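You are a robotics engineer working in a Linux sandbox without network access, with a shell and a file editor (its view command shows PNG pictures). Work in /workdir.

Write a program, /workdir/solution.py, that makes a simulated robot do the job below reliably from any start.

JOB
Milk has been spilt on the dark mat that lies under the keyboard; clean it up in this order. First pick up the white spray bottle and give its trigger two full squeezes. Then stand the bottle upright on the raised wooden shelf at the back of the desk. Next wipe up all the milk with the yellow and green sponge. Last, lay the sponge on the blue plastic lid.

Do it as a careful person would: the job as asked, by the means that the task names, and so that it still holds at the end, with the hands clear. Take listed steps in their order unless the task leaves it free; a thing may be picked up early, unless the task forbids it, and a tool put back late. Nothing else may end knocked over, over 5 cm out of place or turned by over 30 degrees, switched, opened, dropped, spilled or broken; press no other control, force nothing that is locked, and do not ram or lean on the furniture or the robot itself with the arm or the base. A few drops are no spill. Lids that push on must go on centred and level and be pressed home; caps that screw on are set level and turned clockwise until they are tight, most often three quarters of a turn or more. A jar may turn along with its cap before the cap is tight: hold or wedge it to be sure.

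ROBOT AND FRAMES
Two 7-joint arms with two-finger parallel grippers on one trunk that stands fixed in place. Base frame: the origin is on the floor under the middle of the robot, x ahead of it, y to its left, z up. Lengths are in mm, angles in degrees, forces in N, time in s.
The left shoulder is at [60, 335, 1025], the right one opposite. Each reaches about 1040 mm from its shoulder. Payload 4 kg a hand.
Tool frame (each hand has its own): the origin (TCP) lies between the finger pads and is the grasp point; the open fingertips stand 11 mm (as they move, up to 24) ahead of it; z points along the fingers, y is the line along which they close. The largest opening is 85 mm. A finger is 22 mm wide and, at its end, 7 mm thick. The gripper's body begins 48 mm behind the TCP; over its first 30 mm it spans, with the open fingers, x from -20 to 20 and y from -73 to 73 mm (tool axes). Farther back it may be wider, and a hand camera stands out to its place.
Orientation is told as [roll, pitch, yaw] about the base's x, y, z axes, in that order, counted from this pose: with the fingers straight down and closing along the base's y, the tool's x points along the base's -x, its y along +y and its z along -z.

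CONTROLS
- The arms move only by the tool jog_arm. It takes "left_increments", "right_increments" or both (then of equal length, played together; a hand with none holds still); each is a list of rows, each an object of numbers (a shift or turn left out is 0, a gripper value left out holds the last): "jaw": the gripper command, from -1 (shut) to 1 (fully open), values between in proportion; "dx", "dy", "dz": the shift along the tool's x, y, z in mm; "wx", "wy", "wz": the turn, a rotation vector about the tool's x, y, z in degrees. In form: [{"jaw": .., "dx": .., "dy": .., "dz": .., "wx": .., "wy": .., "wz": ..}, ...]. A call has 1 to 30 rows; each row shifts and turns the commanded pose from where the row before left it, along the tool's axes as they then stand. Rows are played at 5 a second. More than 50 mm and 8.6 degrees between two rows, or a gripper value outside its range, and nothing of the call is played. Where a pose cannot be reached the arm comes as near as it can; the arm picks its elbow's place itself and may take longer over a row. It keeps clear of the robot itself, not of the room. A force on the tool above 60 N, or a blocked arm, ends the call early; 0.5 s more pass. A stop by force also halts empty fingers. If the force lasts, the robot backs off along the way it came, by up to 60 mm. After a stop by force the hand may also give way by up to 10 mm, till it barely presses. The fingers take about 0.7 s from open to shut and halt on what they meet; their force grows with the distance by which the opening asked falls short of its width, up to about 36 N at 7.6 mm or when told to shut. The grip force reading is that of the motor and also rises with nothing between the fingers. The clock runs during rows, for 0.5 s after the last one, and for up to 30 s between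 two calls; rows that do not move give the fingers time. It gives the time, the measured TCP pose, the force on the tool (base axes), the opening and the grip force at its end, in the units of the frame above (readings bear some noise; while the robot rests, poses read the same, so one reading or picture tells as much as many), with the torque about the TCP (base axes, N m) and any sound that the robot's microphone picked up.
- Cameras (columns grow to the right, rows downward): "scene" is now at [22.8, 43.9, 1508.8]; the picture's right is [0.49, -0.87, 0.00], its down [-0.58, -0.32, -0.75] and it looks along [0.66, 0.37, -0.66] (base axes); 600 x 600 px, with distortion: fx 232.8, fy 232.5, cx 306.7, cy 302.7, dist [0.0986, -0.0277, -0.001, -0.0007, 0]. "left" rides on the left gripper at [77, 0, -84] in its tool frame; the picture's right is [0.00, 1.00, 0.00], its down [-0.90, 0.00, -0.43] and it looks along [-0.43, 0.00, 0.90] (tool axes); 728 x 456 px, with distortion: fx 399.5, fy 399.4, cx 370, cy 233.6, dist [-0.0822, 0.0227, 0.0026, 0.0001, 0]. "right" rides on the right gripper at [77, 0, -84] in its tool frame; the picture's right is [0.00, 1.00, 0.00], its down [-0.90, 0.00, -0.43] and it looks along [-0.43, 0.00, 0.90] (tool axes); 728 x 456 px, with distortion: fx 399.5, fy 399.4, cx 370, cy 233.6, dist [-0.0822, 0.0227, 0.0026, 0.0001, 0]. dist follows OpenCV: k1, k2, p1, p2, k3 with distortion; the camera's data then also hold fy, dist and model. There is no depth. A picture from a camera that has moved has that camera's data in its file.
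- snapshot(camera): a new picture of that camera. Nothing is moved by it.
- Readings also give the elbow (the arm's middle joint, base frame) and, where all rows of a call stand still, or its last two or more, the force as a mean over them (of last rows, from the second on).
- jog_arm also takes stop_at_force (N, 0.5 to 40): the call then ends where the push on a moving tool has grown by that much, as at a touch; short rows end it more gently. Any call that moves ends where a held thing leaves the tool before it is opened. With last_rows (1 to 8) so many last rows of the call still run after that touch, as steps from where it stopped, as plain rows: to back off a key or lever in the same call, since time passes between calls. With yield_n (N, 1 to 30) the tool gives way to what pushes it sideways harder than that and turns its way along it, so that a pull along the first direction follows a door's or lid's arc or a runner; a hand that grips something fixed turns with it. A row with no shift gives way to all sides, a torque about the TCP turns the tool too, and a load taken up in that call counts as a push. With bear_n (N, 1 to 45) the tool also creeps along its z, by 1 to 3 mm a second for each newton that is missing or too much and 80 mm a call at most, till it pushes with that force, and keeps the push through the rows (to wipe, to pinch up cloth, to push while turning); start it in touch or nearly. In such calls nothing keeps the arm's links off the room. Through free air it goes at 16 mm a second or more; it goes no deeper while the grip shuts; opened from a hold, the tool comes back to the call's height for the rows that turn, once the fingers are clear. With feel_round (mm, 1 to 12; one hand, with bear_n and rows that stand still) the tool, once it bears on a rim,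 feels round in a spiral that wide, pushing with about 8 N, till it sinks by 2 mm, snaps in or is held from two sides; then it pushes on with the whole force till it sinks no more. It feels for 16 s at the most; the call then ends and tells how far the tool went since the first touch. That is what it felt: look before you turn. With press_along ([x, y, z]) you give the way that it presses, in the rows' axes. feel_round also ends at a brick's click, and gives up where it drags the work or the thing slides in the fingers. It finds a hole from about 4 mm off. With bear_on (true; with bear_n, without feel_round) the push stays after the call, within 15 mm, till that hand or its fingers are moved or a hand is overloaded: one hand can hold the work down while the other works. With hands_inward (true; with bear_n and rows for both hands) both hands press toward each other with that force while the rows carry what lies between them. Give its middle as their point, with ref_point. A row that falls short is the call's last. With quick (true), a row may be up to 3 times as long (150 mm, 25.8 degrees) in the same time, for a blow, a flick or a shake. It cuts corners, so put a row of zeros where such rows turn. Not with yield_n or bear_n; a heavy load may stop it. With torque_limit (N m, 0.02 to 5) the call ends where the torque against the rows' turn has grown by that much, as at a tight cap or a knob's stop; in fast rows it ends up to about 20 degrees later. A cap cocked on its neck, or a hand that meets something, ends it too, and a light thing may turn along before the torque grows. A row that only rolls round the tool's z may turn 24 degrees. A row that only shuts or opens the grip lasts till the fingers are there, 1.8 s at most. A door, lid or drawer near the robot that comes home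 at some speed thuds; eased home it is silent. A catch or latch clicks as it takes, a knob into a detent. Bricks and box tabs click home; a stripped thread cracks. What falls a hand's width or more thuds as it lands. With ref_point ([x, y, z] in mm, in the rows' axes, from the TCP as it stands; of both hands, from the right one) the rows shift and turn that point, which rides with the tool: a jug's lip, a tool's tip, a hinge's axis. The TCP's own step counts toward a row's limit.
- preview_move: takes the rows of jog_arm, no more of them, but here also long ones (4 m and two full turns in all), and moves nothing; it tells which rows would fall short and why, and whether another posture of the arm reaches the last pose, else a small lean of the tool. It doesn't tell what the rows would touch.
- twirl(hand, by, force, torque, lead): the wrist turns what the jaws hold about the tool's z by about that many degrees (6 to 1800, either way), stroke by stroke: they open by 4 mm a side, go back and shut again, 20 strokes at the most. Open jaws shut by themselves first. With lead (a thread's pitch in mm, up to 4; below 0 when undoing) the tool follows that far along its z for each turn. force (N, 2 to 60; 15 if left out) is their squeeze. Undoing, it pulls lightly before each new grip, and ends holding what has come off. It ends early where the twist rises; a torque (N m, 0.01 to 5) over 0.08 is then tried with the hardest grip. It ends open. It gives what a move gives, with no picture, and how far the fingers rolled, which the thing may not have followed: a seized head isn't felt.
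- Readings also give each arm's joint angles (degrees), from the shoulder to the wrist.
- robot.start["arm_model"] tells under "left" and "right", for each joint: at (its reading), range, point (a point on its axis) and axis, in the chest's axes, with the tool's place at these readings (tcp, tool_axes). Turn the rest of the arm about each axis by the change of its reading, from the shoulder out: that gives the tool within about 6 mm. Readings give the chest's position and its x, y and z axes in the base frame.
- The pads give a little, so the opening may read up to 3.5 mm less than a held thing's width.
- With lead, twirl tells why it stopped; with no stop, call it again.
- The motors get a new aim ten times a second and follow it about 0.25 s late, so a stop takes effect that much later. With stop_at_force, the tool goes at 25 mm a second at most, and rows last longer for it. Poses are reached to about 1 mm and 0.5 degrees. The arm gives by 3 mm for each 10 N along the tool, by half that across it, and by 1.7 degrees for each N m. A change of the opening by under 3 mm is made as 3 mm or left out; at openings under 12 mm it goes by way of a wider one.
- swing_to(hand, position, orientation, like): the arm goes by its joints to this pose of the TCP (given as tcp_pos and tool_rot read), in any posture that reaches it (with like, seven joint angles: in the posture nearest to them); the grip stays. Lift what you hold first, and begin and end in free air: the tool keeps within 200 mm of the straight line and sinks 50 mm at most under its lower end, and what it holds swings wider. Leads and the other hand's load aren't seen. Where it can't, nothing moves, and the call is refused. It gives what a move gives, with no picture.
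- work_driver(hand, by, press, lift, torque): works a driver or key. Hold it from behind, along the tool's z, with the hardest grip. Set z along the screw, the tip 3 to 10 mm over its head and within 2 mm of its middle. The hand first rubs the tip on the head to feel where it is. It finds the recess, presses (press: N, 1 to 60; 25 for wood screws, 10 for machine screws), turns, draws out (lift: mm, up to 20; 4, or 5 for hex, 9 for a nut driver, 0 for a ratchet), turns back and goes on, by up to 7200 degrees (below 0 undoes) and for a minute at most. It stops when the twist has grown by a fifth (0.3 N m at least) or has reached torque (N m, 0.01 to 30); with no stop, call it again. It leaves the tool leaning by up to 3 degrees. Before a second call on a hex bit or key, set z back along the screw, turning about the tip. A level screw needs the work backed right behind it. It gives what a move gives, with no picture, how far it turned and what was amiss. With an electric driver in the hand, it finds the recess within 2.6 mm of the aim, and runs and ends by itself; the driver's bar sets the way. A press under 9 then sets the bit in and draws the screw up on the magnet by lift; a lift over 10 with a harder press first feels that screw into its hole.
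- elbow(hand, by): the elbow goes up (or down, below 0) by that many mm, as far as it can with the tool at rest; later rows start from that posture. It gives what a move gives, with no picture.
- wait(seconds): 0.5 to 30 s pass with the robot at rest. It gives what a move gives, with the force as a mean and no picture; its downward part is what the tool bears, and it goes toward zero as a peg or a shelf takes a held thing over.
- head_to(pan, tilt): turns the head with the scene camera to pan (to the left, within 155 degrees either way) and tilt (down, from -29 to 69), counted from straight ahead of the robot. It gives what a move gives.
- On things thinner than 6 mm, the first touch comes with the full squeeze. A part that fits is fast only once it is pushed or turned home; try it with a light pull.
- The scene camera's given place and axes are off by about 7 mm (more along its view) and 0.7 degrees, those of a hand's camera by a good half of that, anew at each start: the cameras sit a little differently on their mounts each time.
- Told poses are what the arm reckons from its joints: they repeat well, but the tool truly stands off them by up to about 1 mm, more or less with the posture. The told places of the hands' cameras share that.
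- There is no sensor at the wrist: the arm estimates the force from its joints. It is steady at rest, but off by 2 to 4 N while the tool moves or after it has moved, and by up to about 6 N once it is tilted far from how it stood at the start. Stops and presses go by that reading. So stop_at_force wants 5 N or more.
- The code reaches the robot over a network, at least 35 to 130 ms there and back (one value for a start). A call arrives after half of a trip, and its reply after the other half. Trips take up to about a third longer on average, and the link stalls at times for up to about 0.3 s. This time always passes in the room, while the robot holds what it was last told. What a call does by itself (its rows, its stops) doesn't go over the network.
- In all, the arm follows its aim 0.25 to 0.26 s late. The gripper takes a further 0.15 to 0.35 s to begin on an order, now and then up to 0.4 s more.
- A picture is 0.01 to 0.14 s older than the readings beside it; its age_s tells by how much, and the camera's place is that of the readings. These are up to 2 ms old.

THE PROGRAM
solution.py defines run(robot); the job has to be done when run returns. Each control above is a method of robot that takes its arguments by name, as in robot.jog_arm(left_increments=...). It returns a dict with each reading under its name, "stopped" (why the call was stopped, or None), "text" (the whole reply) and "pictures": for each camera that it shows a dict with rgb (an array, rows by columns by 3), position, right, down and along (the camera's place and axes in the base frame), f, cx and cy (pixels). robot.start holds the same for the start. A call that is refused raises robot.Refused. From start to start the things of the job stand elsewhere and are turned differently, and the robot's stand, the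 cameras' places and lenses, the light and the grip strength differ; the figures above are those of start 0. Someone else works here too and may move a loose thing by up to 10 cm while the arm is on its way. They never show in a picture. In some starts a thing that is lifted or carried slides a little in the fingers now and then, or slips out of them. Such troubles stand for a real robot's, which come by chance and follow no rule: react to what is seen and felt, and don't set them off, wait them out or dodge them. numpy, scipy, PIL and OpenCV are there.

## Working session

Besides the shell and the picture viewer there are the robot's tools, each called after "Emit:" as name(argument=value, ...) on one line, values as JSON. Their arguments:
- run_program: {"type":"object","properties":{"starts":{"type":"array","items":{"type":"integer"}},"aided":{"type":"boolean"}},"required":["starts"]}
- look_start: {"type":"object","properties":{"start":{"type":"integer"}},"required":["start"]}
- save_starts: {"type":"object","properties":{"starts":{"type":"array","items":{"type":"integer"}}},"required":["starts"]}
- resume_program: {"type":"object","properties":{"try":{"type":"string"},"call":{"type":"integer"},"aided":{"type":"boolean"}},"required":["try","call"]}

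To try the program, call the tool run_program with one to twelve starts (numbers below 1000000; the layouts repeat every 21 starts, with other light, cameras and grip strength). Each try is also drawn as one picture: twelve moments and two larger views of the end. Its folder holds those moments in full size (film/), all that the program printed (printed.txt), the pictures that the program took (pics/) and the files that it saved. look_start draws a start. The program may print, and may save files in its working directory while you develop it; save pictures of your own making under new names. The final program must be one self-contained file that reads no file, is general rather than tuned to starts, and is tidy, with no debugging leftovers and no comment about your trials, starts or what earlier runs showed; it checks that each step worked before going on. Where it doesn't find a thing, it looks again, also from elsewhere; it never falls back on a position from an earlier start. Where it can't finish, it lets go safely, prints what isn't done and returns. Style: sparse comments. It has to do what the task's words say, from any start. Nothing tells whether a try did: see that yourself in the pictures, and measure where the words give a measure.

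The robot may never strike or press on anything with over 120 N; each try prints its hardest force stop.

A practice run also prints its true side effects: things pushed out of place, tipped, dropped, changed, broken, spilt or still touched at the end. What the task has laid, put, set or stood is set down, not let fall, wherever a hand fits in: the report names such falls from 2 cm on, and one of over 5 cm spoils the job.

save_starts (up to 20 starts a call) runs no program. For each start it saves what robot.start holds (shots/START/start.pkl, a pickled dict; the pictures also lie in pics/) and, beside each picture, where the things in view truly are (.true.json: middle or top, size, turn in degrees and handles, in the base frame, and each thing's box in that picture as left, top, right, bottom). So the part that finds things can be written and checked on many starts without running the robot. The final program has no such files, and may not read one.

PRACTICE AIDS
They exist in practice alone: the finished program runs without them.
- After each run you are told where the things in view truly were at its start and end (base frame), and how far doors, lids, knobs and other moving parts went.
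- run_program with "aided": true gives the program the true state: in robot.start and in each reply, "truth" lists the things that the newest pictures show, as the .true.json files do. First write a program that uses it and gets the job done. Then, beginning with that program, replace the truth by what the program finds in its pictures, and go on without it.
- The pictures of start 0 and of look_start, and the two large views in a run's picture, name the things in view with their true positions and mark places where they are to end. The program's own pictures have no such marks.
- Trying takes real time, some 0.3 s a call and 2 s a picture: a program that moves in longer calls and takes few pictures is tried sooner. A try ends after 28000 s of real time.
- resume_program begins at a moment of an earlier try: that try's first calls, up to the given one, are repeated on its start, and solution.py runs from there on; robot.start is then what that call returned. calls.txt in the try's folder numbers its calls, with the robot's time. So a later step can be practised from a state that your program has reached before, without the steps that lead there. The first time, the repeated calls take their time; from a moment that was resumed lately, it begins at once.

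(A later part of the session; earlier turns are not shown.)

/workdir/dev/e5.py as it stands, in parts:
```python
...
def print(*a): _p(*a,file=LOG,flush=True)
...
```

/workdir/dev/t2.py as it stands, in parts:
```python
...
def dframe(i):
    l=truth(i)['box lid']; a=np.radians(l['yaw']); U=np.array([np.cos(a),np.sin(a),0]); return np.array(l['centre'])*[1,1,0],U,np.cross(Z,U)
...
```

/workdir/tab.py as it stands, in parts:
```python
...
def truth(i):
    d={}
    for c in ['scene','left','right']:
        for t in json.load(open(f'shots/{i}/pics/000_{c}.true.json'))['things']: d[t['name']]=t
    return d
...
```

View /workdir/pics/m.png

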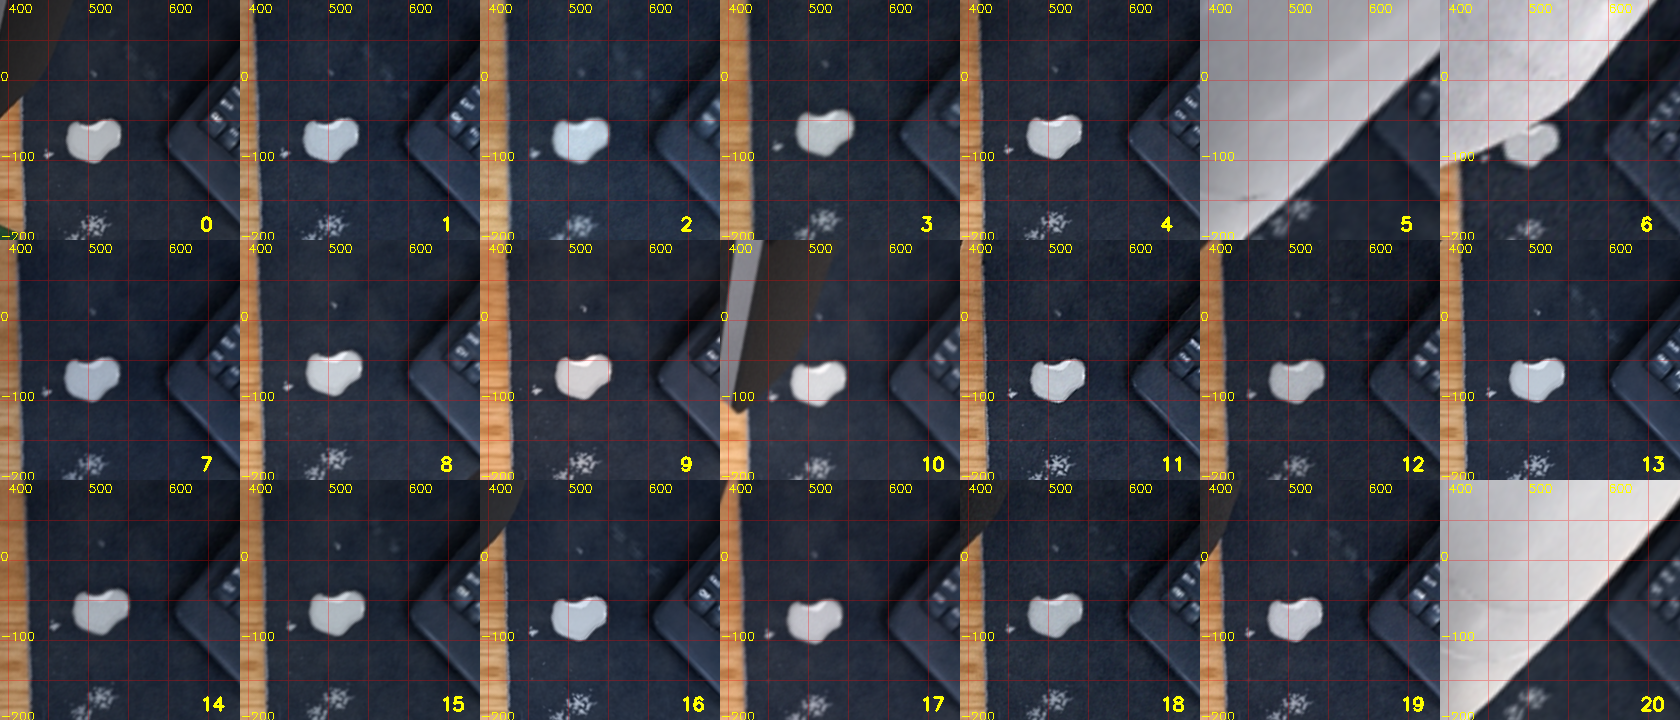

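```bash
cd /workdir && ls -la . dev runs | head -100 && cat dev/base.py dev/kin.py
```

```text
.:
total 44
drwxr-xr-x  7 agent agent 4096 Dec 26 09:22 .
drwxr-xr-x 22 root  root  4096 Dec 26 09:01 ..
drwxr-xr-x  2 agent agent 4096 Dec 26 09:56 dev
drwxr-xr-x  2 agent agent 4096 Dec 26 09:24 pics
drwxr-xr-x 38 agent agent 4096 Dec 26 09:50 runs
drwxr-xr-x 42 agent agent 4096 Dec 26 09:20 shots
-rw-r--r--  1 agent agent 9893 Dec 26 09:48 solution.py
drwxr-xr-x  3 agent agent 4096 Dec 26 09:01 start0
-rw-r--r--  1 agent agent  959 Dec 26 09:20 tab.py

dev:
total 52
drwxr-xr-x 2 agent agent 4096 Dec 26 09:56 .
drwxr-xr-x 7 agent agent 4096 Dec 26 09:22 ..
-rw-r--r-- 1 agent agent 3807 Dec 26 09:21 base.py
-rw-r--r-- 1 agent agent 1118 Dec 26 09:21 e1.py
-rw-r--r-- 1 agent agent 1427 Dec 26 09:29 e2.py
-rw-r--r-- 1 agent agent 2565 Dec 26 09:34 e3.py
-rw-r--r-- 1 agent agent 2855 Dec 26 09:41 e4.py
-rw-r--r-- 1 agent agent 3277 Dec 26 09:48 e5.py
-rw-r--r-- 1 agent agent 2809 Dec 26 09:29 kin.py
-rw-r--r-- 1 agent agent  519 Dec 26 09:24 mont.py
-rw-r--r-- 1 agent agent 2313 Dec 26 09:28 t1.py
-rw-r--r-- 1 agent agent 1041 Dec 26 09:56 t2.py
-rw-r--r-- 1 agent agent 1484 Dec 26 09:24 util.py

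runs:
total 152
drwxr-xr-x 38 agent agent 4096 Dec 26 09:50 .
drwxr-xr-x  7 agent agent 4096 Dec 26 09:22 ..
drwxr-xr-x  4 agent agent 4096 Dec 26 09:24 003_start12
drwxr-xr-x  4 agent agent 4096 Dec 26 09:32 004_start12
drwxr-xr-x  4 agent agent 4096 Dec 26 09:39 005_start0
drwxr-xr-x  4 agent agent 4096 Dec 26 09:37 005_start1
drwxr-xr-x  4 agent agent 4096 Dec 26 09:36 005_start11
drwxr-xr-x  4 agent agent 4096 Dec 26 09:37 005_start14
drwxr-xr-x  4 agent agent 4096 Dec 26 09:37 005_start16
drwxr-xr-x  4 agent agent 4096 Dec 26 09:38 005_start17
drwxr-xr-x  4 agent agent 4096 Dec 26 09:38 005_start18
drwxr-xr-x  4 agent agent 4096 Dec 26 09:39 005_start3
drwxr-xr-x  4 agent agent 4096 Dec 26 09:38 005_start5
drwxr-xr-x  4 agent agent 4096 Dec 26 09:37 005_start6
drwxr-xr-x  4 agent agent 4096 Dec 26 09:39 005_start8
drwxr-xr-x  4 agent agent 4096 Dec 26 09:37 005_start9
drwxr-xr-x  4 agent agent 4096 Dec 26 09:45 006_start21
drwxr-xr-x  4 agent agent 4096 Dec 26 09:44 006_start22
drwxr-xr-x  4 agent agent 4096 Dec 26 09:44 006_start24
drwxr-xr-x  4 agent agent 4096 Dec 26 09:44 006_start39
drwxr-xr-x  4 agent agent 4096 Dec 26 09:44 006_start42
drwxr-xr-x  4 agent agent 4096 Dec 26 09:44 006_start43
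drwxr-xr-x  4 agent agent 4096 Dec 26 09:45 006_start45
drwxr-xr-x  4 agent agent 4096 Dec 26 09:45 006_start60
drwxr-xr-x  4 agent agent 4096 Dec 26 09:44 006_start63
drwxr-xr-x  4 agent agent 4096 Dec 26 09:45 006_start64
drwxr-xr-x  4 agent agent 4096 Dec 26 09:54 007_start102
drwxr-xr-x  4 agent agent 4096 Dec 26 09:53 007_start106
drwxr-xr-x  4 agent agent 4096 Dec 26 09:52 007_start127
drwxr-xr-x  4 agent agent 4096 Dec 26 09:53 007_start148
drwxr-xr-x  4 agent agent 4096 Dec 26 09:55 007_start17
drwxr-xr-x  4 agent agent 4096 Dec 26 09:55 007_start29
drwxr-xr-x  4 agent agent 4096 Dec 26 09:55 007_start50
drwxr-xr-x  4 agent agent 4096 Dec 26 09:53 007_start60
drwxr-xr-x  4 agent agent 4096 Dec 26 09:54 007_start71
drwxr-xr-x  4 agent agent 4096 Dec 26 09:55 007_start81
drwxr-xr-x  4 agent agent 4096 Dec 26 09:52 007_start85
drwxr-xr-x  4 agent agent 4096 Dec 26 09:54 007_start92
import numpy as np, cv2, pickle, time
from scipy.spatial.transform import Rotation as Rot
R0=np.diag([-1.,1.,-1.])
Z=np.array([0,0,1.])
def unit(v): v=np.asarray(v,float); return v/np.linalg.norm(v)
def rpy2R(r): return Rot.from_euler('xyz',r,degrees=True).as_matrix()@R0
def R2rpy(R): return Rot.from_matrix(R@R0).as_euler('xyz',degrees=True)
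def rotv(v): return Rot.from_rotvec(np.radians(v)).as_matrix()
def frame(z,x):
    z=unit(z); x=unit(np.asarray(x,float)-z*np.dot(x,z)); return np.column_stack([x,np.cross(z,x),z])
CAMP=np.array([77,0,-84.]); CAMA=unit([-0.431,0,0.9024]); CAMD=unit([-0.9024,0,-0.431])
CAMR=np.column_stack([[0,1,0],CAMD,CAMA])
def lookpose(eye,target,down):
    a=unit(np.asarray(target,float)-eye); d=unit(np.asarray(down,float)-a*np.dot(down,a)); C=np.column_stack([np.cross(d,a),d,a])
    R=C@CAMR.T
    return np.asarray(eye,float)-R@CAMP,R
def project(c,P):
    P=np.atleast_2d(np.asarray(P,float))-c['position']
    z=P@c['along']; x=P@c['right']/z; y=P@c['down']/z
    k1,k2,p1,p2,k3=c['dist']; r2=x*x+y*y; f=1+r2*(k1+r2*(k2+r2*k3))
    return np.column_stack([c['f']*(x*f+2*p1*x*y+p2*(r2+2*x*x))+c['cx'],c['fy']*(y*f+p1*(r2+2*y*y)+2*p2*x*y)+c['cy']])
def rays(c,uv):
    K=np.array([[c['f'],0,c['cx']],[0,c['fy'],c['cy']],[0,0,1.]])
    n=cv2.undistortPointsIter(np.asarray(uv,float).reshape(-1,1,2),K,np.asarray(c['dist'],float),None,None,(3,30,1e-6)).reshape(-1,2)
    d=n[:,:1]*np.asarray(c['right'])+n[:,1:]*np.asarray(c['down'])+np.asarray(c['along'])
    return d/np.linalg.norm(d,axis=1)[:,None]
def onplane(c,uv,z):
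    d=rays(c,uv); p=np.asarray(c['position']); return p+d*((z-p[2])/d[:,2])[:,None]
class Bot:
    def __init__(s,robot): s.r=robot; s.last=robot.start; s.truth={}; s.note(robot.start)
    def note(s,rep):
        if 'left_tcp_pos' in rep: s.last=rep
        tr=rep.get('truth')
        if tr:
            for t in (tr['things'] if isinstance(tr,dict) else tr): s.truth[t['name']]=t
        return rep
    def pose(s,h): return np.array(s.last[h+'_tcp_pos']),rpy2R(s.last[h+'_tool_rot'])
    def rows(s,h,p,R,step=40,astep=7):
        p0,Ra=s.pose(h); R=Ra if R is None else R
        w=Rot.from_matrix(Ra.T@R).as_rotvec(degrees=True); d=np.asarray(p,float)-p0
        n=max(1,int(np.ceil(max(np.linalg.norm(d)/step,np.linalg.norm(w)/astep))))
        out=[]
        for i in range(n):
            l=(Ra@rotv(w*i/n)).T@d/n
            out.append(dict(dx=l[0],dy=l[1],dz=l[2],wx=w[0]/n,wy=w[1]/n,wz=w[2]/n))
        return [{k:float(v) for k,v in r.items()} for r in out]
    def jog(s,h,rows,**k):
        for i in range(0,len(rows),30):
            rep=s.note(s.r.jog_arm(**{h+'_increments':rows[i:i+30]},**k))
            if rep['stopped']: print('STOP',rep['stopped']); break
        return rep
    def move(s,h,p,R=None,step=40,astep=7,**k):
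        rep=s.jog(h,s.rows(h,p,R,step,astep),**k); q,Rq=s.pose(h)
        print(h,'move',np.round(p),'err',np.round(q-p,1),'ang',None if R is None else round(Rot.from_matrix(Rq.T@R).magnitude()*57.3,1),'F',rep[h+'_ft_force'],'q',rep[h+'_joint angles'],'t',rep['time'])
        return rep
    def swing(s,h,p,R,like=None):
        k={} if like is None else dict(like=[float(x) for x in like])
        try: rep=s.note(s.r.swing_to(hand=h,position=[float(x) for x in p],orientation=[float(x) for x in R2rpy(R)],**k))
        except s.r.Refused as e: print('refused',e); return None
        print(h,'swing',np.round(p),'err',np.round(s.pose(h)[0]-p,1),'q',rep[h+'_joint angles'],'t',rep['time'],rep['stopped']); return rep
    def jaw(s,h,w,n=4):
        rep=s.jog(h,[dict(jaw=float(np.clip(w/42.5-1,-1,1)))]+[{}]*(n-1)); print(h,'jaw',w,rep[h+'_grip_width'],rep[h+'_grip_force'],'F',rep[h+'_ft_force']); return rep
    def snap(s,c):
        rep=s.note(s.r.snapshot(camera=c)); return rep['pictures'][c]
class Arm:
    def __init__(s,start,h):
        m=start['arm_model'][h]; s.at=np.array(m['at']); s.lim=np.array(m['range'])
        s.pt=np.array(m['point'])+start['chest position']; s.ax=np.array([unit(a) for a in m['axis']])
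        s.tcp=np.array(m['tcp'])+start['chest position']; s.R=np.array(m['tool_axes']).T
    def fk(s,q):
        R=np.eye(3); t=np.zeros(3); P=[];A=[]
        for i in range(7):
            P.append(R@s.pt[i]+t); A.append(R@s.ax[i])
            Ri=cv2.Rodrigues(s.ax[i]*np.radians(q[i]-s.at[i]))[0]
            t=t+R@(s.pt[i]-Ri@s.pt[i]); R=R@Ri
        return R@s.tcp+t,R@s.R,np.array(P),np.array(A)
    def ik(s,q,p,R,n=30):
        q=np.array(q,float)
        for i in range(n):
            t,Rt,P,A=s.fk(q); e=np.r_[(p-t)/300,cv2.Rodrigues(R@Rt.T)[0].ravel()]
            if np.abs(e).max()<5e-4: return q,True
            J=np.vstack([np.cross(A,t-P).T/300,A.T])
            for k in range(2):
                dq=np.degrees(J.T@np.linalg.solve(J@J.T+1e-3*np.eye(6),e))
                bad=((q>=s.lim[:,1])&(dq>0))|((q<=s.lim[:,0])&(dq<0))
                if not bad.any(): break
                J[:,bad]=0
            dq*=min(1,20/np.abs(dq).max()); q=np.clip(q+dq,s.lim[:,0],s.lim[:,1])
        return q,False
    def postures(s,p,R,n=36):
        if not hasattr(s,'S'):
            t,Rz,P,A=s.fk(np.zeros(7)); s.S=P[1]; s.a=P[3,2]-P[1,2]; s.b=P[5,2]-P[3,2]; s.c=t[2]-P[5,2]; s.sg=np.round(A[:,2]+A[:,1]); s.Rz=Rz
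        W=p-s.c*R[:,2]-s.S; d=np.linalg.norm(W)
        if d>s.a+s.b-3 or d<s.a-s.b+5: return np.zeros((0,7))
        w=W/d; l=(s.a**2-s.b**2+d*d)/(2*d); r=np.sqrt(s.a**2-l*l); up=unit(Z-w*w[2]); sd=np.cross(w,up); out=[]
        E=lambda k,a: Rot.from_euler(k,a).as_matrix()
        for ps in np.radians(np.arange(n)*360/n):
            e=w*l+r*(up*np.cos(ps)+sd*np.sin(ps))
            for s2 in (1,-1):
                q1=np.arctan2(s2*e[1],s2*e[0]); q2=s2*np.arccos(e[2]/s.a); M=E('ZY',[q1,q2]); f=M.T@(W-e)/s.b
                q3=np.arctan2(f[1],f[0]); q4=np.arccos(np.clip(f[2],-1,1)); N=(M@E('ZY',[q3,q4])).T@R@s.Rz.T
                for s6 in (1,-1):
                    q=np.degrees([q1,q2,q3,q4,np.arctan2(s6*N[1,2],s6*N[0,2]),s6*np.arccos(np.clip(N[2,2],-1,1)),np.arctan2(s6*N[2,1],-s6*N[2,0])])*s.sg
                    if (q>s.lim[:,0]+2).all() and (q<s.lim[:,1]-2).all(): out.append(q)
        return np.array(out).reshape(-1,7)
    def best(s,p,R,q0):
        Q=s.postures(p,R)
        if not len(Q): return None
        m=np.minimum(Q-s.lim[:,0],s.lim[:,1]-Q).min(1)
        return Q[np.argmin(-3*np.minimum(m,30)+np.abs(Q[:,1])+0.1*np.abs(Q-q0).sum(1))]
def aim(az,pitch,flip=False):
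    a,t=np.radians([az,pitch]); d=np.array([np.cos(a),np.sin(a),0]); z=d*np.cos(t)-Z*np.sin(t); x=d*np.sin(t)+Z*np.cos(t)
    return frame(z,-x if flip else x)
```

```bash
cd /workdir && cat dev/util.py dev/mont.py dev/t2.py tab.py dev/e5.py; cat shots/0/pics/000_scene.true.json
```

```text
import sys,json,glob; sys.path.insert(0,'/workdir/dev')
from base import *
from PIL import Image
def load(f):
    c=json.load(open(f.replace('.png','.json')))
    for k in ['position','right','down','along','dist']: c[k]=np.array(c[k],float)
    c['rgb']=np.array(Image.open(f).convert('RGB')); return c
def rect(c,o,ex,ey,xr,yr,s):
    xs=np.arange(xr[0],xr[1],1/s); ys=np.arange(yr[1],yr[0],-1/s); X,Y=np.meshgrid(xs,ys)
    P=np.asarray(o)+X.reshape(-1,1)*ex+Y.reshape(-1,1)*ey
    uv=project(c,P).astype(np.float32).reshape(*X.shape,2)
    return cv2.remap(c['rgb'],uv[...,0],uv[...,1],cv2.INTER_CUBIC)
def grid(im,xr,yr,s,st):
    im=im.copy(); ov=im.copy()
    for x in range(int(np.ceil(xr[0]/st))*st,xr[1],st):
        cv2.line(ov,(int((x-xr[0])*s),0),(int((x-xr[0])*s),im.shape[0]),(255,0,0),1)
    for y in range(int(np.ceil(yr[0]/st))*st,yr[1],st):
        cv2.line(ov,(0,int((yr[1]-y)*s)),(im.shape[1],int((yr[1]-y)*s)),(255,0,0),1)
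    im=cv2.addWeighted(im,.7,ov,.3,0)
    for x in range(int(np.ceil(xr[0]/st/2))*st*2,xr[1],st*2): cv2.putText(im,str(x),(int((x-xr[0])*s),12),0,.4,(255,255,0),1)
    for y in range(int(np.ceil(yr[0]/st/2))*st*2,yr[1],st*2): cv2.putText(im,str(y),(0,int((yr[1]-y)*s)),0,.4,(255,255,0),1)
    return im
def tri(obs):
    A=np.zeros((3,3));b=np.zeros(3)
    for c,uv in obs:
        d=rays(c,[uv])[0]; M=np.eye(3)-np.outer(d,d); A+=M; b+=M@c['position']
    P=np.linalg.solve(A,b); return P,[np.round(project(c,P)[0]-uv,1) for c,uv in obs]
import sys,glob
from PIL import Image
def mont(files,out,cols=2,scale=1):
    ims=[Image.open(f).convert('RGB') for f in files]
    w=int(max(i.width for i in ims)*scale);h=int(max(i.height for i in ims)*scale)
    W=Image.new('RGB',(w*cols,h*((len(ims)+cols-1)//cols)))
    for k,i in enumerate(ims): W.paste(i.resize((int(i.width*scale),int(i.height*scale)),Image.LANCZOS),((k%cols)*w,(k//cols)*h))
    W.save(out)
if __name__=='__main__': mont(sys.argv[3:],'/workdir/pics/m.png',int(sys.argv[1]),float(sys.argv[2]))
from util import *
sys.path.insert(0,'/workdir'); import os; os.chdir('/workdir')
from tab import truth
def dframe(i):
    l=truth(i)['box lid']; a=np.radians(l['yaw']); U=np.array([np.cos(a),np.sin(a),0]); return np.array(l['centre'])*[1,1,0],U,np.cross(Z,U)
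if __name__=='__main__':
    T=[]
    for i in range(21):
        L,U,V=dframe(i); c=load(f'shots/{i}/pics/000_right.png')
        if U[1]<0: c=load(f'shots/{i}/pics/000_scene.png')
        im=rect(c,L+706*Z,-V,U,(390,690),(-200,100),0.8); im=grid(im,(390,690),(-200,100),0.8,50); cv2.putText(im,str(i),(200,230),0,.6,(255,255,0),2); T.append(im)
        b=np.array(truth(i)['spray bottle']['centre'])-L; s=truth(i)['sponge']; k=np.array(s['corners']); e1,e2=k[1]-k[0],k[2]-k[1]; e=e1 if np.linalg.norm(e1)>np.linalg.norm(e2) else e2; sc=np.array(s['centre'])-L
        print(i,'B',round(b@U),round(b@V),'S',round(sc@U),round(sc@V),round(np.degrees(np.arctan2(e@V,e@U))%180),end=' | ')
    Image.fromarray(np.vstack([np.hstack(T[k*7:k*7+7]) for k in range(3)])).save('pics/m.png')
import json,pickle,sys,numpy as np
def truth(i):
    d={}
    for c in ['scene','left','right']:
        for t in json.load(open(f'shots/{i}/pics/000_{c}.true.json'))['things']: d[t['name']]=t
    return d
if __name__=='__main__':
  for i in range(int(sys.argv[1]),int(sys.argv[2])):
    d=truth(i); s=pickle.load(open(f'shots/{i}/start.pkl','rb'))
    b=d.get('spray bottle',{});sh=d.get('desk shelf',{});sp=d.get('sponge',{});l=d.get('box lid',{});tr=d.get('spray bottle trigger',{})
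    I=lambda v: None if v is None else [int(x) for x in v]
    print(i,'B',I(b.get('centre')),b.get('yaw'),I(b.get('size')),'Sh',I(sh.get('top')),sh.get('yaw'),'Sp',I(sp.get('centre')),'L',I(l.get('centre')),l.get('yaw'),'| L',I(s['left_tcp_pos']),I(s['left_tool_rot'])[2],'R',I(s['right_tcp_pos']),I(s['right_tool_rot'])[2],s['head pan, tilt'],int(s['chest position'][2]), [k for k in d if k not in('spray bottle','desk shelf','sponge','box lid','spray bottle trigger')])
LOG=open('log.txt','w'); _p=print
def print(*a): _p(*a,file=LOG,flush=True)
def run(robot):
    b=Bot(robot); A={h:Arm(robot.start,h) for h in ('left','right')}
    for a in A.values(): a.postures(np.array([500,0,900.]),R0)
    def go(h,p,R):
        q=A[h].best(p,R,b.last[h+'_joint angles']); return b.swing(h,p,R,q)
    def bot():
        B=b.truth['spray bottle']; c=np.array(B['centre']); yaw=B['yaw']; a=np.radians(yaw); ex=np.array([np.cos(a),np.sin(a),0]); c[2]=705; return c+3*ex,yaw,ex
    def rel(n):
        T=b.truth[n]; q,Rq=b.pose(h); print('   REL',n,np.round(np.array(T['centre'])-q),T.get('yaw'),T.get('tilt'),'w',b.last[h+'_grip_width'],b.last[h+'_grip_force'],'z',round(q[2]),'t',b.last['time'],b.last['text'].split('head pan')[1][22:].replace('\n',' '))
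    c,yaw,ex=bot(); h='left'; o='right'; L=np.array(b.truth['box lid']['centre'])*[1,1,0];U=unit([1,1,0]);V=unit([-1,1,0])
    b.move(o,[400,-400,1200],R0)
    daz=0 if ex[0]>0 else 180; pitch=50
    R=aim(yaw+daz,pitch); go(h,c+254*Z-80*R[:,2]+40*Z,R); b.snap(h)
    c2,yaw2,ex=bot(); print('MOVED?',c2-c,yaw2-yaw); c=c2; yaw=yaw2; R=aim(yaw+daz,pitch); p=c+254*Z
    b.move(h,p-60*R[:,2],R); print('MOVED2?',bot()[0]-c); b.move(h,p,R,20); print('MOVED3?',bot()[0]-c)
    b.jaw(h,0,7); rel('spray bottle'); d=unit((A[h].S-c)*[1,1,0])
    for dp in [15*Z,60*Z,60*Z+60*d,60*Z+100*d,150*Z+100*d,60*Z+60*d,60*Z,10*Z,0*Z]:
        b.move(h,p+dp,R,20); rel('spray bottle')
    b.jaw(h,85); b.move(h,p-80*R[:,2]+40*Z,R)
    c,yaw,ex=bot(); rad=np.degrees(np.arctan2(*(c-A[h].S)[1::-1])); off=(rad-yaw)%360-180; az=yaw+180+np.clip(off,-90,90)
    if abs((az-rad+180)%360-180)<50 and b.truth['spray bottle']['tilt']<5:
        R=aim(az,15); p=c+190*Z-4*R[:,2]; go(h,p-100*R[:,2]+130*Z,R); b.jaw(h,54); b.move(h,p-100*R[:,2],R); b.snap(h); b.move(h,p,R,10); b.snap(h); b.jaw(h,0,6); rel('spray bottle')
        for dp in [15*Z,60*Z,230*Z,230*Z+50*d,230*Z,60*Z,10*Z,0*Z]:
            b.move(h,p+dp,R,20); rel('spray bottle')
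        b.snap(h); b.jaw(h,54); b.move(h,p-100*R[:,2],R); b.move(h,p-100*R[:,2]+200*Z,R)
    go(h,np.array([300,600,1200.]),R0)
    h='right'
    def sp():
        S=b.truth['sponge']; k=np.array(S['corners']); e1,e2=k[1]-k[0],k[2]-k[1]; e=e1 if np.linalg.norm(e1)>np.linalg.norm(e2) else e2
        return np.array(S['centre']),np.degrees(np.arctan2(e[1],e[0]))
    s,az=sp(); az=45+(az-45+90)%180-90
    if np.linalg.norm((s-bot()[0])[:2])<170: print('sponge near bottle'); return
    R=aim(az,90,True); go(h,s+100*Z+130*Z,R); b.move(h,s+120*Z,R); b.snap(h); s2,az2=sp(); print('SMOVED?',s2-s); s=s2;  az=az+(az2-az+90)%180-90; R=aim(az,90,True)
    p=s*[1,1,0]+735*Z; b.move(h,p+50*Z,R); b.move(h,p,R,20); print('SMOVED2?',sp()[0]-s); b.jaw(h,38,7); rel('sponge')
    b.move(h,p+60*Z,R); rel('sponge'); Rs=R
    m=L-63*U-508*V+705*Z; R=aim(45,90,True); b.move(h,m+130*Z+30*U,R); im=b.snap(h)
    b.move(h,m+45*Z-60*U,R); rel('sponge'); b.move(h,m+20*Z-60*U,R,5,stop_at_force=6); rel('sponge'); z=b.pose(h)[0][2]-705
    b.move(h,m+z*Z+60*U,R,10); rel('sponge');b.move(h,m+(z+40)*Z+60*U,R); b.move(h,m+130*Z+30*U,R); b.snap(h); rel('sponge')
    b.move(h,p+60*Z,Rs); b.move(h,p,Rs); b.jaw(h,85); b.move(h,p+100*Z,Rs); b.move(h,[300,-300,1100],Rs); b.note(robot.head_to(pan=90,tilt=0))
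{"time_s": 0.0, "things": [{"name": "spray bottle", "centre": [807.0, 395.0, 840.0], "size": [111.0, 58.0, 270.0], "yaw": 19.0, "tilt": 0, "foot_top_z": [705.0, 975.0], "box": [311, 257, 325, 313]}, {"name": "spray bottle trigger", "centre": [772.0, 383.0, 930.0], "handles": [[765.0, 381.0, 925.0]], "moves": "turns", "axis": [0.33, -0.94, 0.0], "pivot": [776.0, 384.0, 953.0], "now": -0.0, "shut_open": [0.0, 20.0], "box": [316, 271, 320, 279]}, {"name": "desk shelf", "top": [884.0, 686.0, 915.0], "size": [640.0, 220.0], "yaw": -45.0, "box": [184, 209, 352, 298]}, {"name": "sponge", "centre": [610.0, 79.0, 721.0], "corners": [[620.0, 132.0, 722.0], [565.0, 109.0, 708.0], [599.0, 26.0, 708.0], [654.0, 49.0, 708.0]], "top_z": 737.0, "box": [354, 350, 381, 370]}, {"name": "box lid", "centre": [509.0, 481.0, 717.0], "size": [400.0, 290.0, 24.0], "yaw": 45.0, "tilt": 0, "foot_top_z": [705.0, 728.0], "box": [231, 303, 312, 391]}]}
```

View /workdir/start0/pics/000_scene.png

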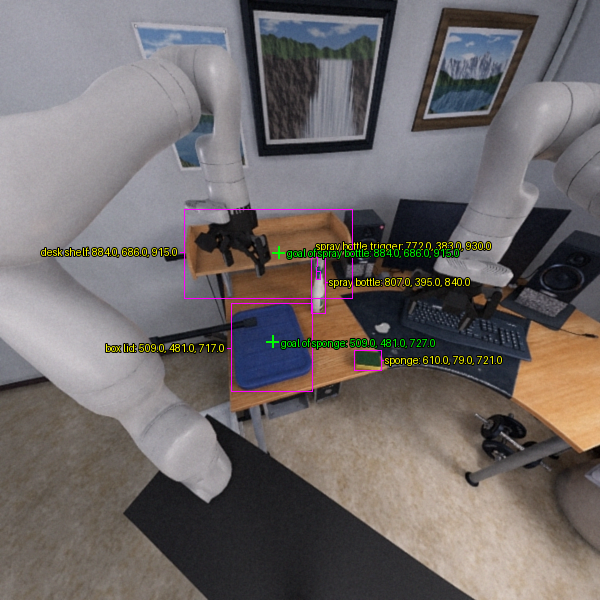

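```bash
cd /workdir && python3 tab.py 0 21 && python3 dev/mont.py 2 1 shots/0/pics/000_left.png shots/0/pics/000_right.png shots/5/pics/000_left.png shots/5/pics/000_right.png && (cd dev && python3 - <<'E'
from t2 import *
for i in range(21):
    L,U,V=dframe(i); T=truth(i); b=np.array(T['spray bottle']['centre'])-L; s=T['sponge']; k=np.array(s['corners']); e1,e2=k[1]-k[0],k[2]-k[1]; e=e1 if np.linalg.norm(e1)>np.linalg.norm(e2) else e2; sc=np.array(s['centre'])-L
    sl=np.array([60,335,0])-L; sr=np.array([60,-335,0])-L
    print(i,'B',round(b@U),round(b@V),round((T['spray bottle']['yaw']-T['box lid']['yaw'])%360),'S',round(sc@U),round(sc@V),round(np.degrees(np.arctan2(e@V,e@U))%180),'SL',round(sl@U),round(sl@V),'SR',round(sr@U),round(sr@V))
E
)
```

```text
0 B [807, 395, 840] 19.0 [111, 58, 270] Sh [884, 686, 915] -45.0 Sp [610, 79, 721] L [509, 481, 717] 45.0 | L [373, 395, 1193] 0 R [458, -34, 1160] 0 [29.1, 41.3] 1024 []
1 B [761, 371, 840] 156.0 [111, 58, 270] Sh [884, 686, 915] -45.0 Sp [623, 179, 721] L [509, 481, 717] 45.0 | L [330, 430, 1213] 0 R [375, 18, 1226] 0 [20.0, 43.2] 1024 []
2 B [658, 218, 840] 97.0 [111, 58, 270] Sh None None Sp [537, 89, 721] L [474, 446, 717] 45.0 | L [360, 285, 1159] 0 R [375, 10, 1160] 0 [28.3, 46.2] 1024 []
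3 B [839, 370, 840] 44.0 [111, 58, 270] Sh [884, 616, 915] -45.0 Sp [618, 115, 721] L [509, 410, 717] 45.0 | L [270, 261, 1263] 0 R [376, 11, 1160] 0 [17.0, 44.1] 1024 []
4 B [579, 220, 840] 132.0 [111, 58, 270] Sh [849, 651, 915] -45.0 Sp [750, 262, 721] L [474, 445, 717] 45.0 | L [345, 418, 1192] 0 R [376, -2, 1193] 0 [32.8, 41.5] 1024 []
5 B [358, -789, 840] 99.0 [111, 58, 270] Sh [686, -884, 915] -135.0 Sp [226, -561, 721] L [481, -509, 717] -45.0 | L [456, -53, 1160] 0 R [294, -456, 1159] 0 [-66.6, 43.2] 1024 []
6 B [409, -844, 840] -163.0 [111, 58, 270] Sh [686, -884, 915] -135.0 Sp [187, -536, 721] L [481, -509, 717] -45.0 | L [457, -44, 1160] 0 R [317, -333, 1245] 0 [-53.2, 41.3] 1024 []
7 B [684, 253, 840] 43.0 [111, 58, 270] Sh None None Sp [579, 155, 721] L [509, 481, 717] 45.0 | L [279, 251, 1247] 0 R [376, 6, 1160] 0 [22.4, 44.7] 1024 []
8 B [694, 268, 840] -48.0 [111, 58, 270] Sh None None Sp [627, 80, 721] L [509, 410, 717] 45.0 | L [358, 287, 1200] 0 R [459, 11, 1159] 0 [18.0, 43.5] 1024 []
9 B [710, 272, 840] -9.0 [111, 58, 270] Sh [884, 616, 915] -45.0 Sp [560, 163, 721] L [509, 410, 717] 45.0 | L [362, 405, 1159] 0 R [460, 9, 1159] 0 [29.1, 46.3] 1024 []
10 B [769, 514, 840] -166.0 [111, 58, 270] Sh [813, 828, 915] -45.0 Sp [706, 372, 721] L [438, 622, 717] 45.0 | L [302, 451, 1229] 0 R [375, 28, 1160] 0 [40.3, 35.2] 1024 []
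11 B [658, 346, 840] 90.0 [111, 58, 270] Sh [849, 721, 915] -45.0 Sp [537, 232, 721] L [474, 516, 717] 45.0 | L [367, 508, 1159] 0 R [370, 63, 1160] 0 [23.5, 45.1] 1024 []
12 B [516, 177, 840] -19.0 [111, 58, 270] Sh None None Sp [634, 297, 721] L [474, 446, 717] 45.0 | L [332, 318, 1193] 0 R [375, -27, 1221] 0 [29.8, 48.0] 1024 []
13 B [798, 341, 840] 72.0 [111, 58, 270] Sh None None Sp [611, 307, 721] L [474, 445, 717] 45.0 | L [334, 315, 1201] 0 R [459, -12, 1160] 0 [25.4, 42.1] 1024 []
14 B [732, 312, 840] 75.0 [111, 58, 270] Sh [884, 616, 915] -45.0 Sp [599, 110, 721] L [509, 410, 717] 45.0 | L [359, 406, 1160] 0 R [373, -47, 1197] 0 [22.9, 46.5] 1024 []
15 B [610, 171, 840] 53.0 [111, 58, 270] Sh None None Sp [729, 238, 721] L [509, 410, 717] 45.0 | L [271, 261, 1257] 0 R [458, -34, 1160] 0 [24.4, 50.6] 1024 []
16 B [667, 280, 840] -28.0 [111, 58, 270] Sh [849, 721, 915] -45.0 Sp [513, 210, 721] L [474, 516, 717] 45.0 | L [315, 441, 1221] 0 R [376, 3, 1183] 0 [31.8, 46.5] 1024 []
17 B [767, 392, 840] 62.0 [111, 58, 270] Sh None None Sp [552, 148, 721] L [474, 446, 717] 45.0 | L [319, 331, 1241] 0 R [375, -20, 1159] 0 [30.0, 44.5] 1024 []
18 B [752, 343, 840] -27.0 [111, 58, 270] Sh [884, 686, 915] -45.0 Sp [588, 178, 721] L [509, 481, 717] 45.0 | L [291, 355, 1242] 0 R [459, -17, 1159] 0 [30.4, 45.4] 1024 []
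19 B [530, 227, 840] 156.0 [111, 58, 270] Sh [848, 722, 915] -45.0 Sp [752, 331, 721] L [474, 516, 717] 45.0 | L [349, 415, 1159] 0 R [375, 9, 1160] 0 [23.7, 42.6] 1024 []
20 B [341, -770, 840] 165.0 [111, 58, 270] Sh [686, -884, 915] -135.0 Sp [145, -552, 721] L [481, -509, 717] -45.0 | L [457, -45, 1160] 0 R [353, -412, 1159] 0 [-53.3, 44.0] 1024 []
0 B 150 -272 334 S -213 -356 67 SL -421 214 SR -894 -260
1 B 100 -256 111 S -133 -294 25 SL -421 214 SR -894 -260
2 B -31 -291 52 S -208 -297 90 SL -371 214 SR -845 -260
3 B 205 -262 359 S -132 -286 9 SL -371 264 SR -844 -209
4 B -85 -233 87 S 66 -325 114 SL -371 215 SR -844 -259
5 B 111 -285 144 S -144 -217 53 SL -894 299 SR -421 -175
6 B 186 -288 242 S -189 -227 85 SL -894 299 SR -421 -175
7 B -37 -285 358 S -181 -280 11 SL -421 214 SR -894 -260
8 B 30 -231 267 S -150 -317 46 SL -371 264 SR -844 -209
9 B 45 -240 306 S -139 -211 35 SL -371 264 SR -844 -209
10 B 158 -310 149 S 13 -366 170 SL -470 64 SR -944 -409
11 B 10 -250 45 S -156 -245 123 SL -421 165 SR -894 -309
12 B -161 -220 296 S 8 -218 123 SL -371 214 SR -845 -260
13 B 156 -303 27 S -1 -194 3 SL -371 215 SR -844 -259
14 B 88 -227 30 S -148 -276 145 SL -371 264 SR -844 -209
15 B -98 -240 8 S 34 -277 132 SL -371 264 SR -844 -209
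16 B -30 -303 287 S -189 -244 160 SL -421 165 SR -894 -309
17 B 169 -245 17 S -156 -266 169 SL -371 214 SR -845 -260
18 B 74 -269 288 S -158 -270 154 SL -421 214 SR -894 -260
19 B -165 -244 111 S 66 -327 73 SL -421 165 SR -894 -309
20 B 86 -284 210 S -207 -268 179 SL -894 299 SR -421 -175
```

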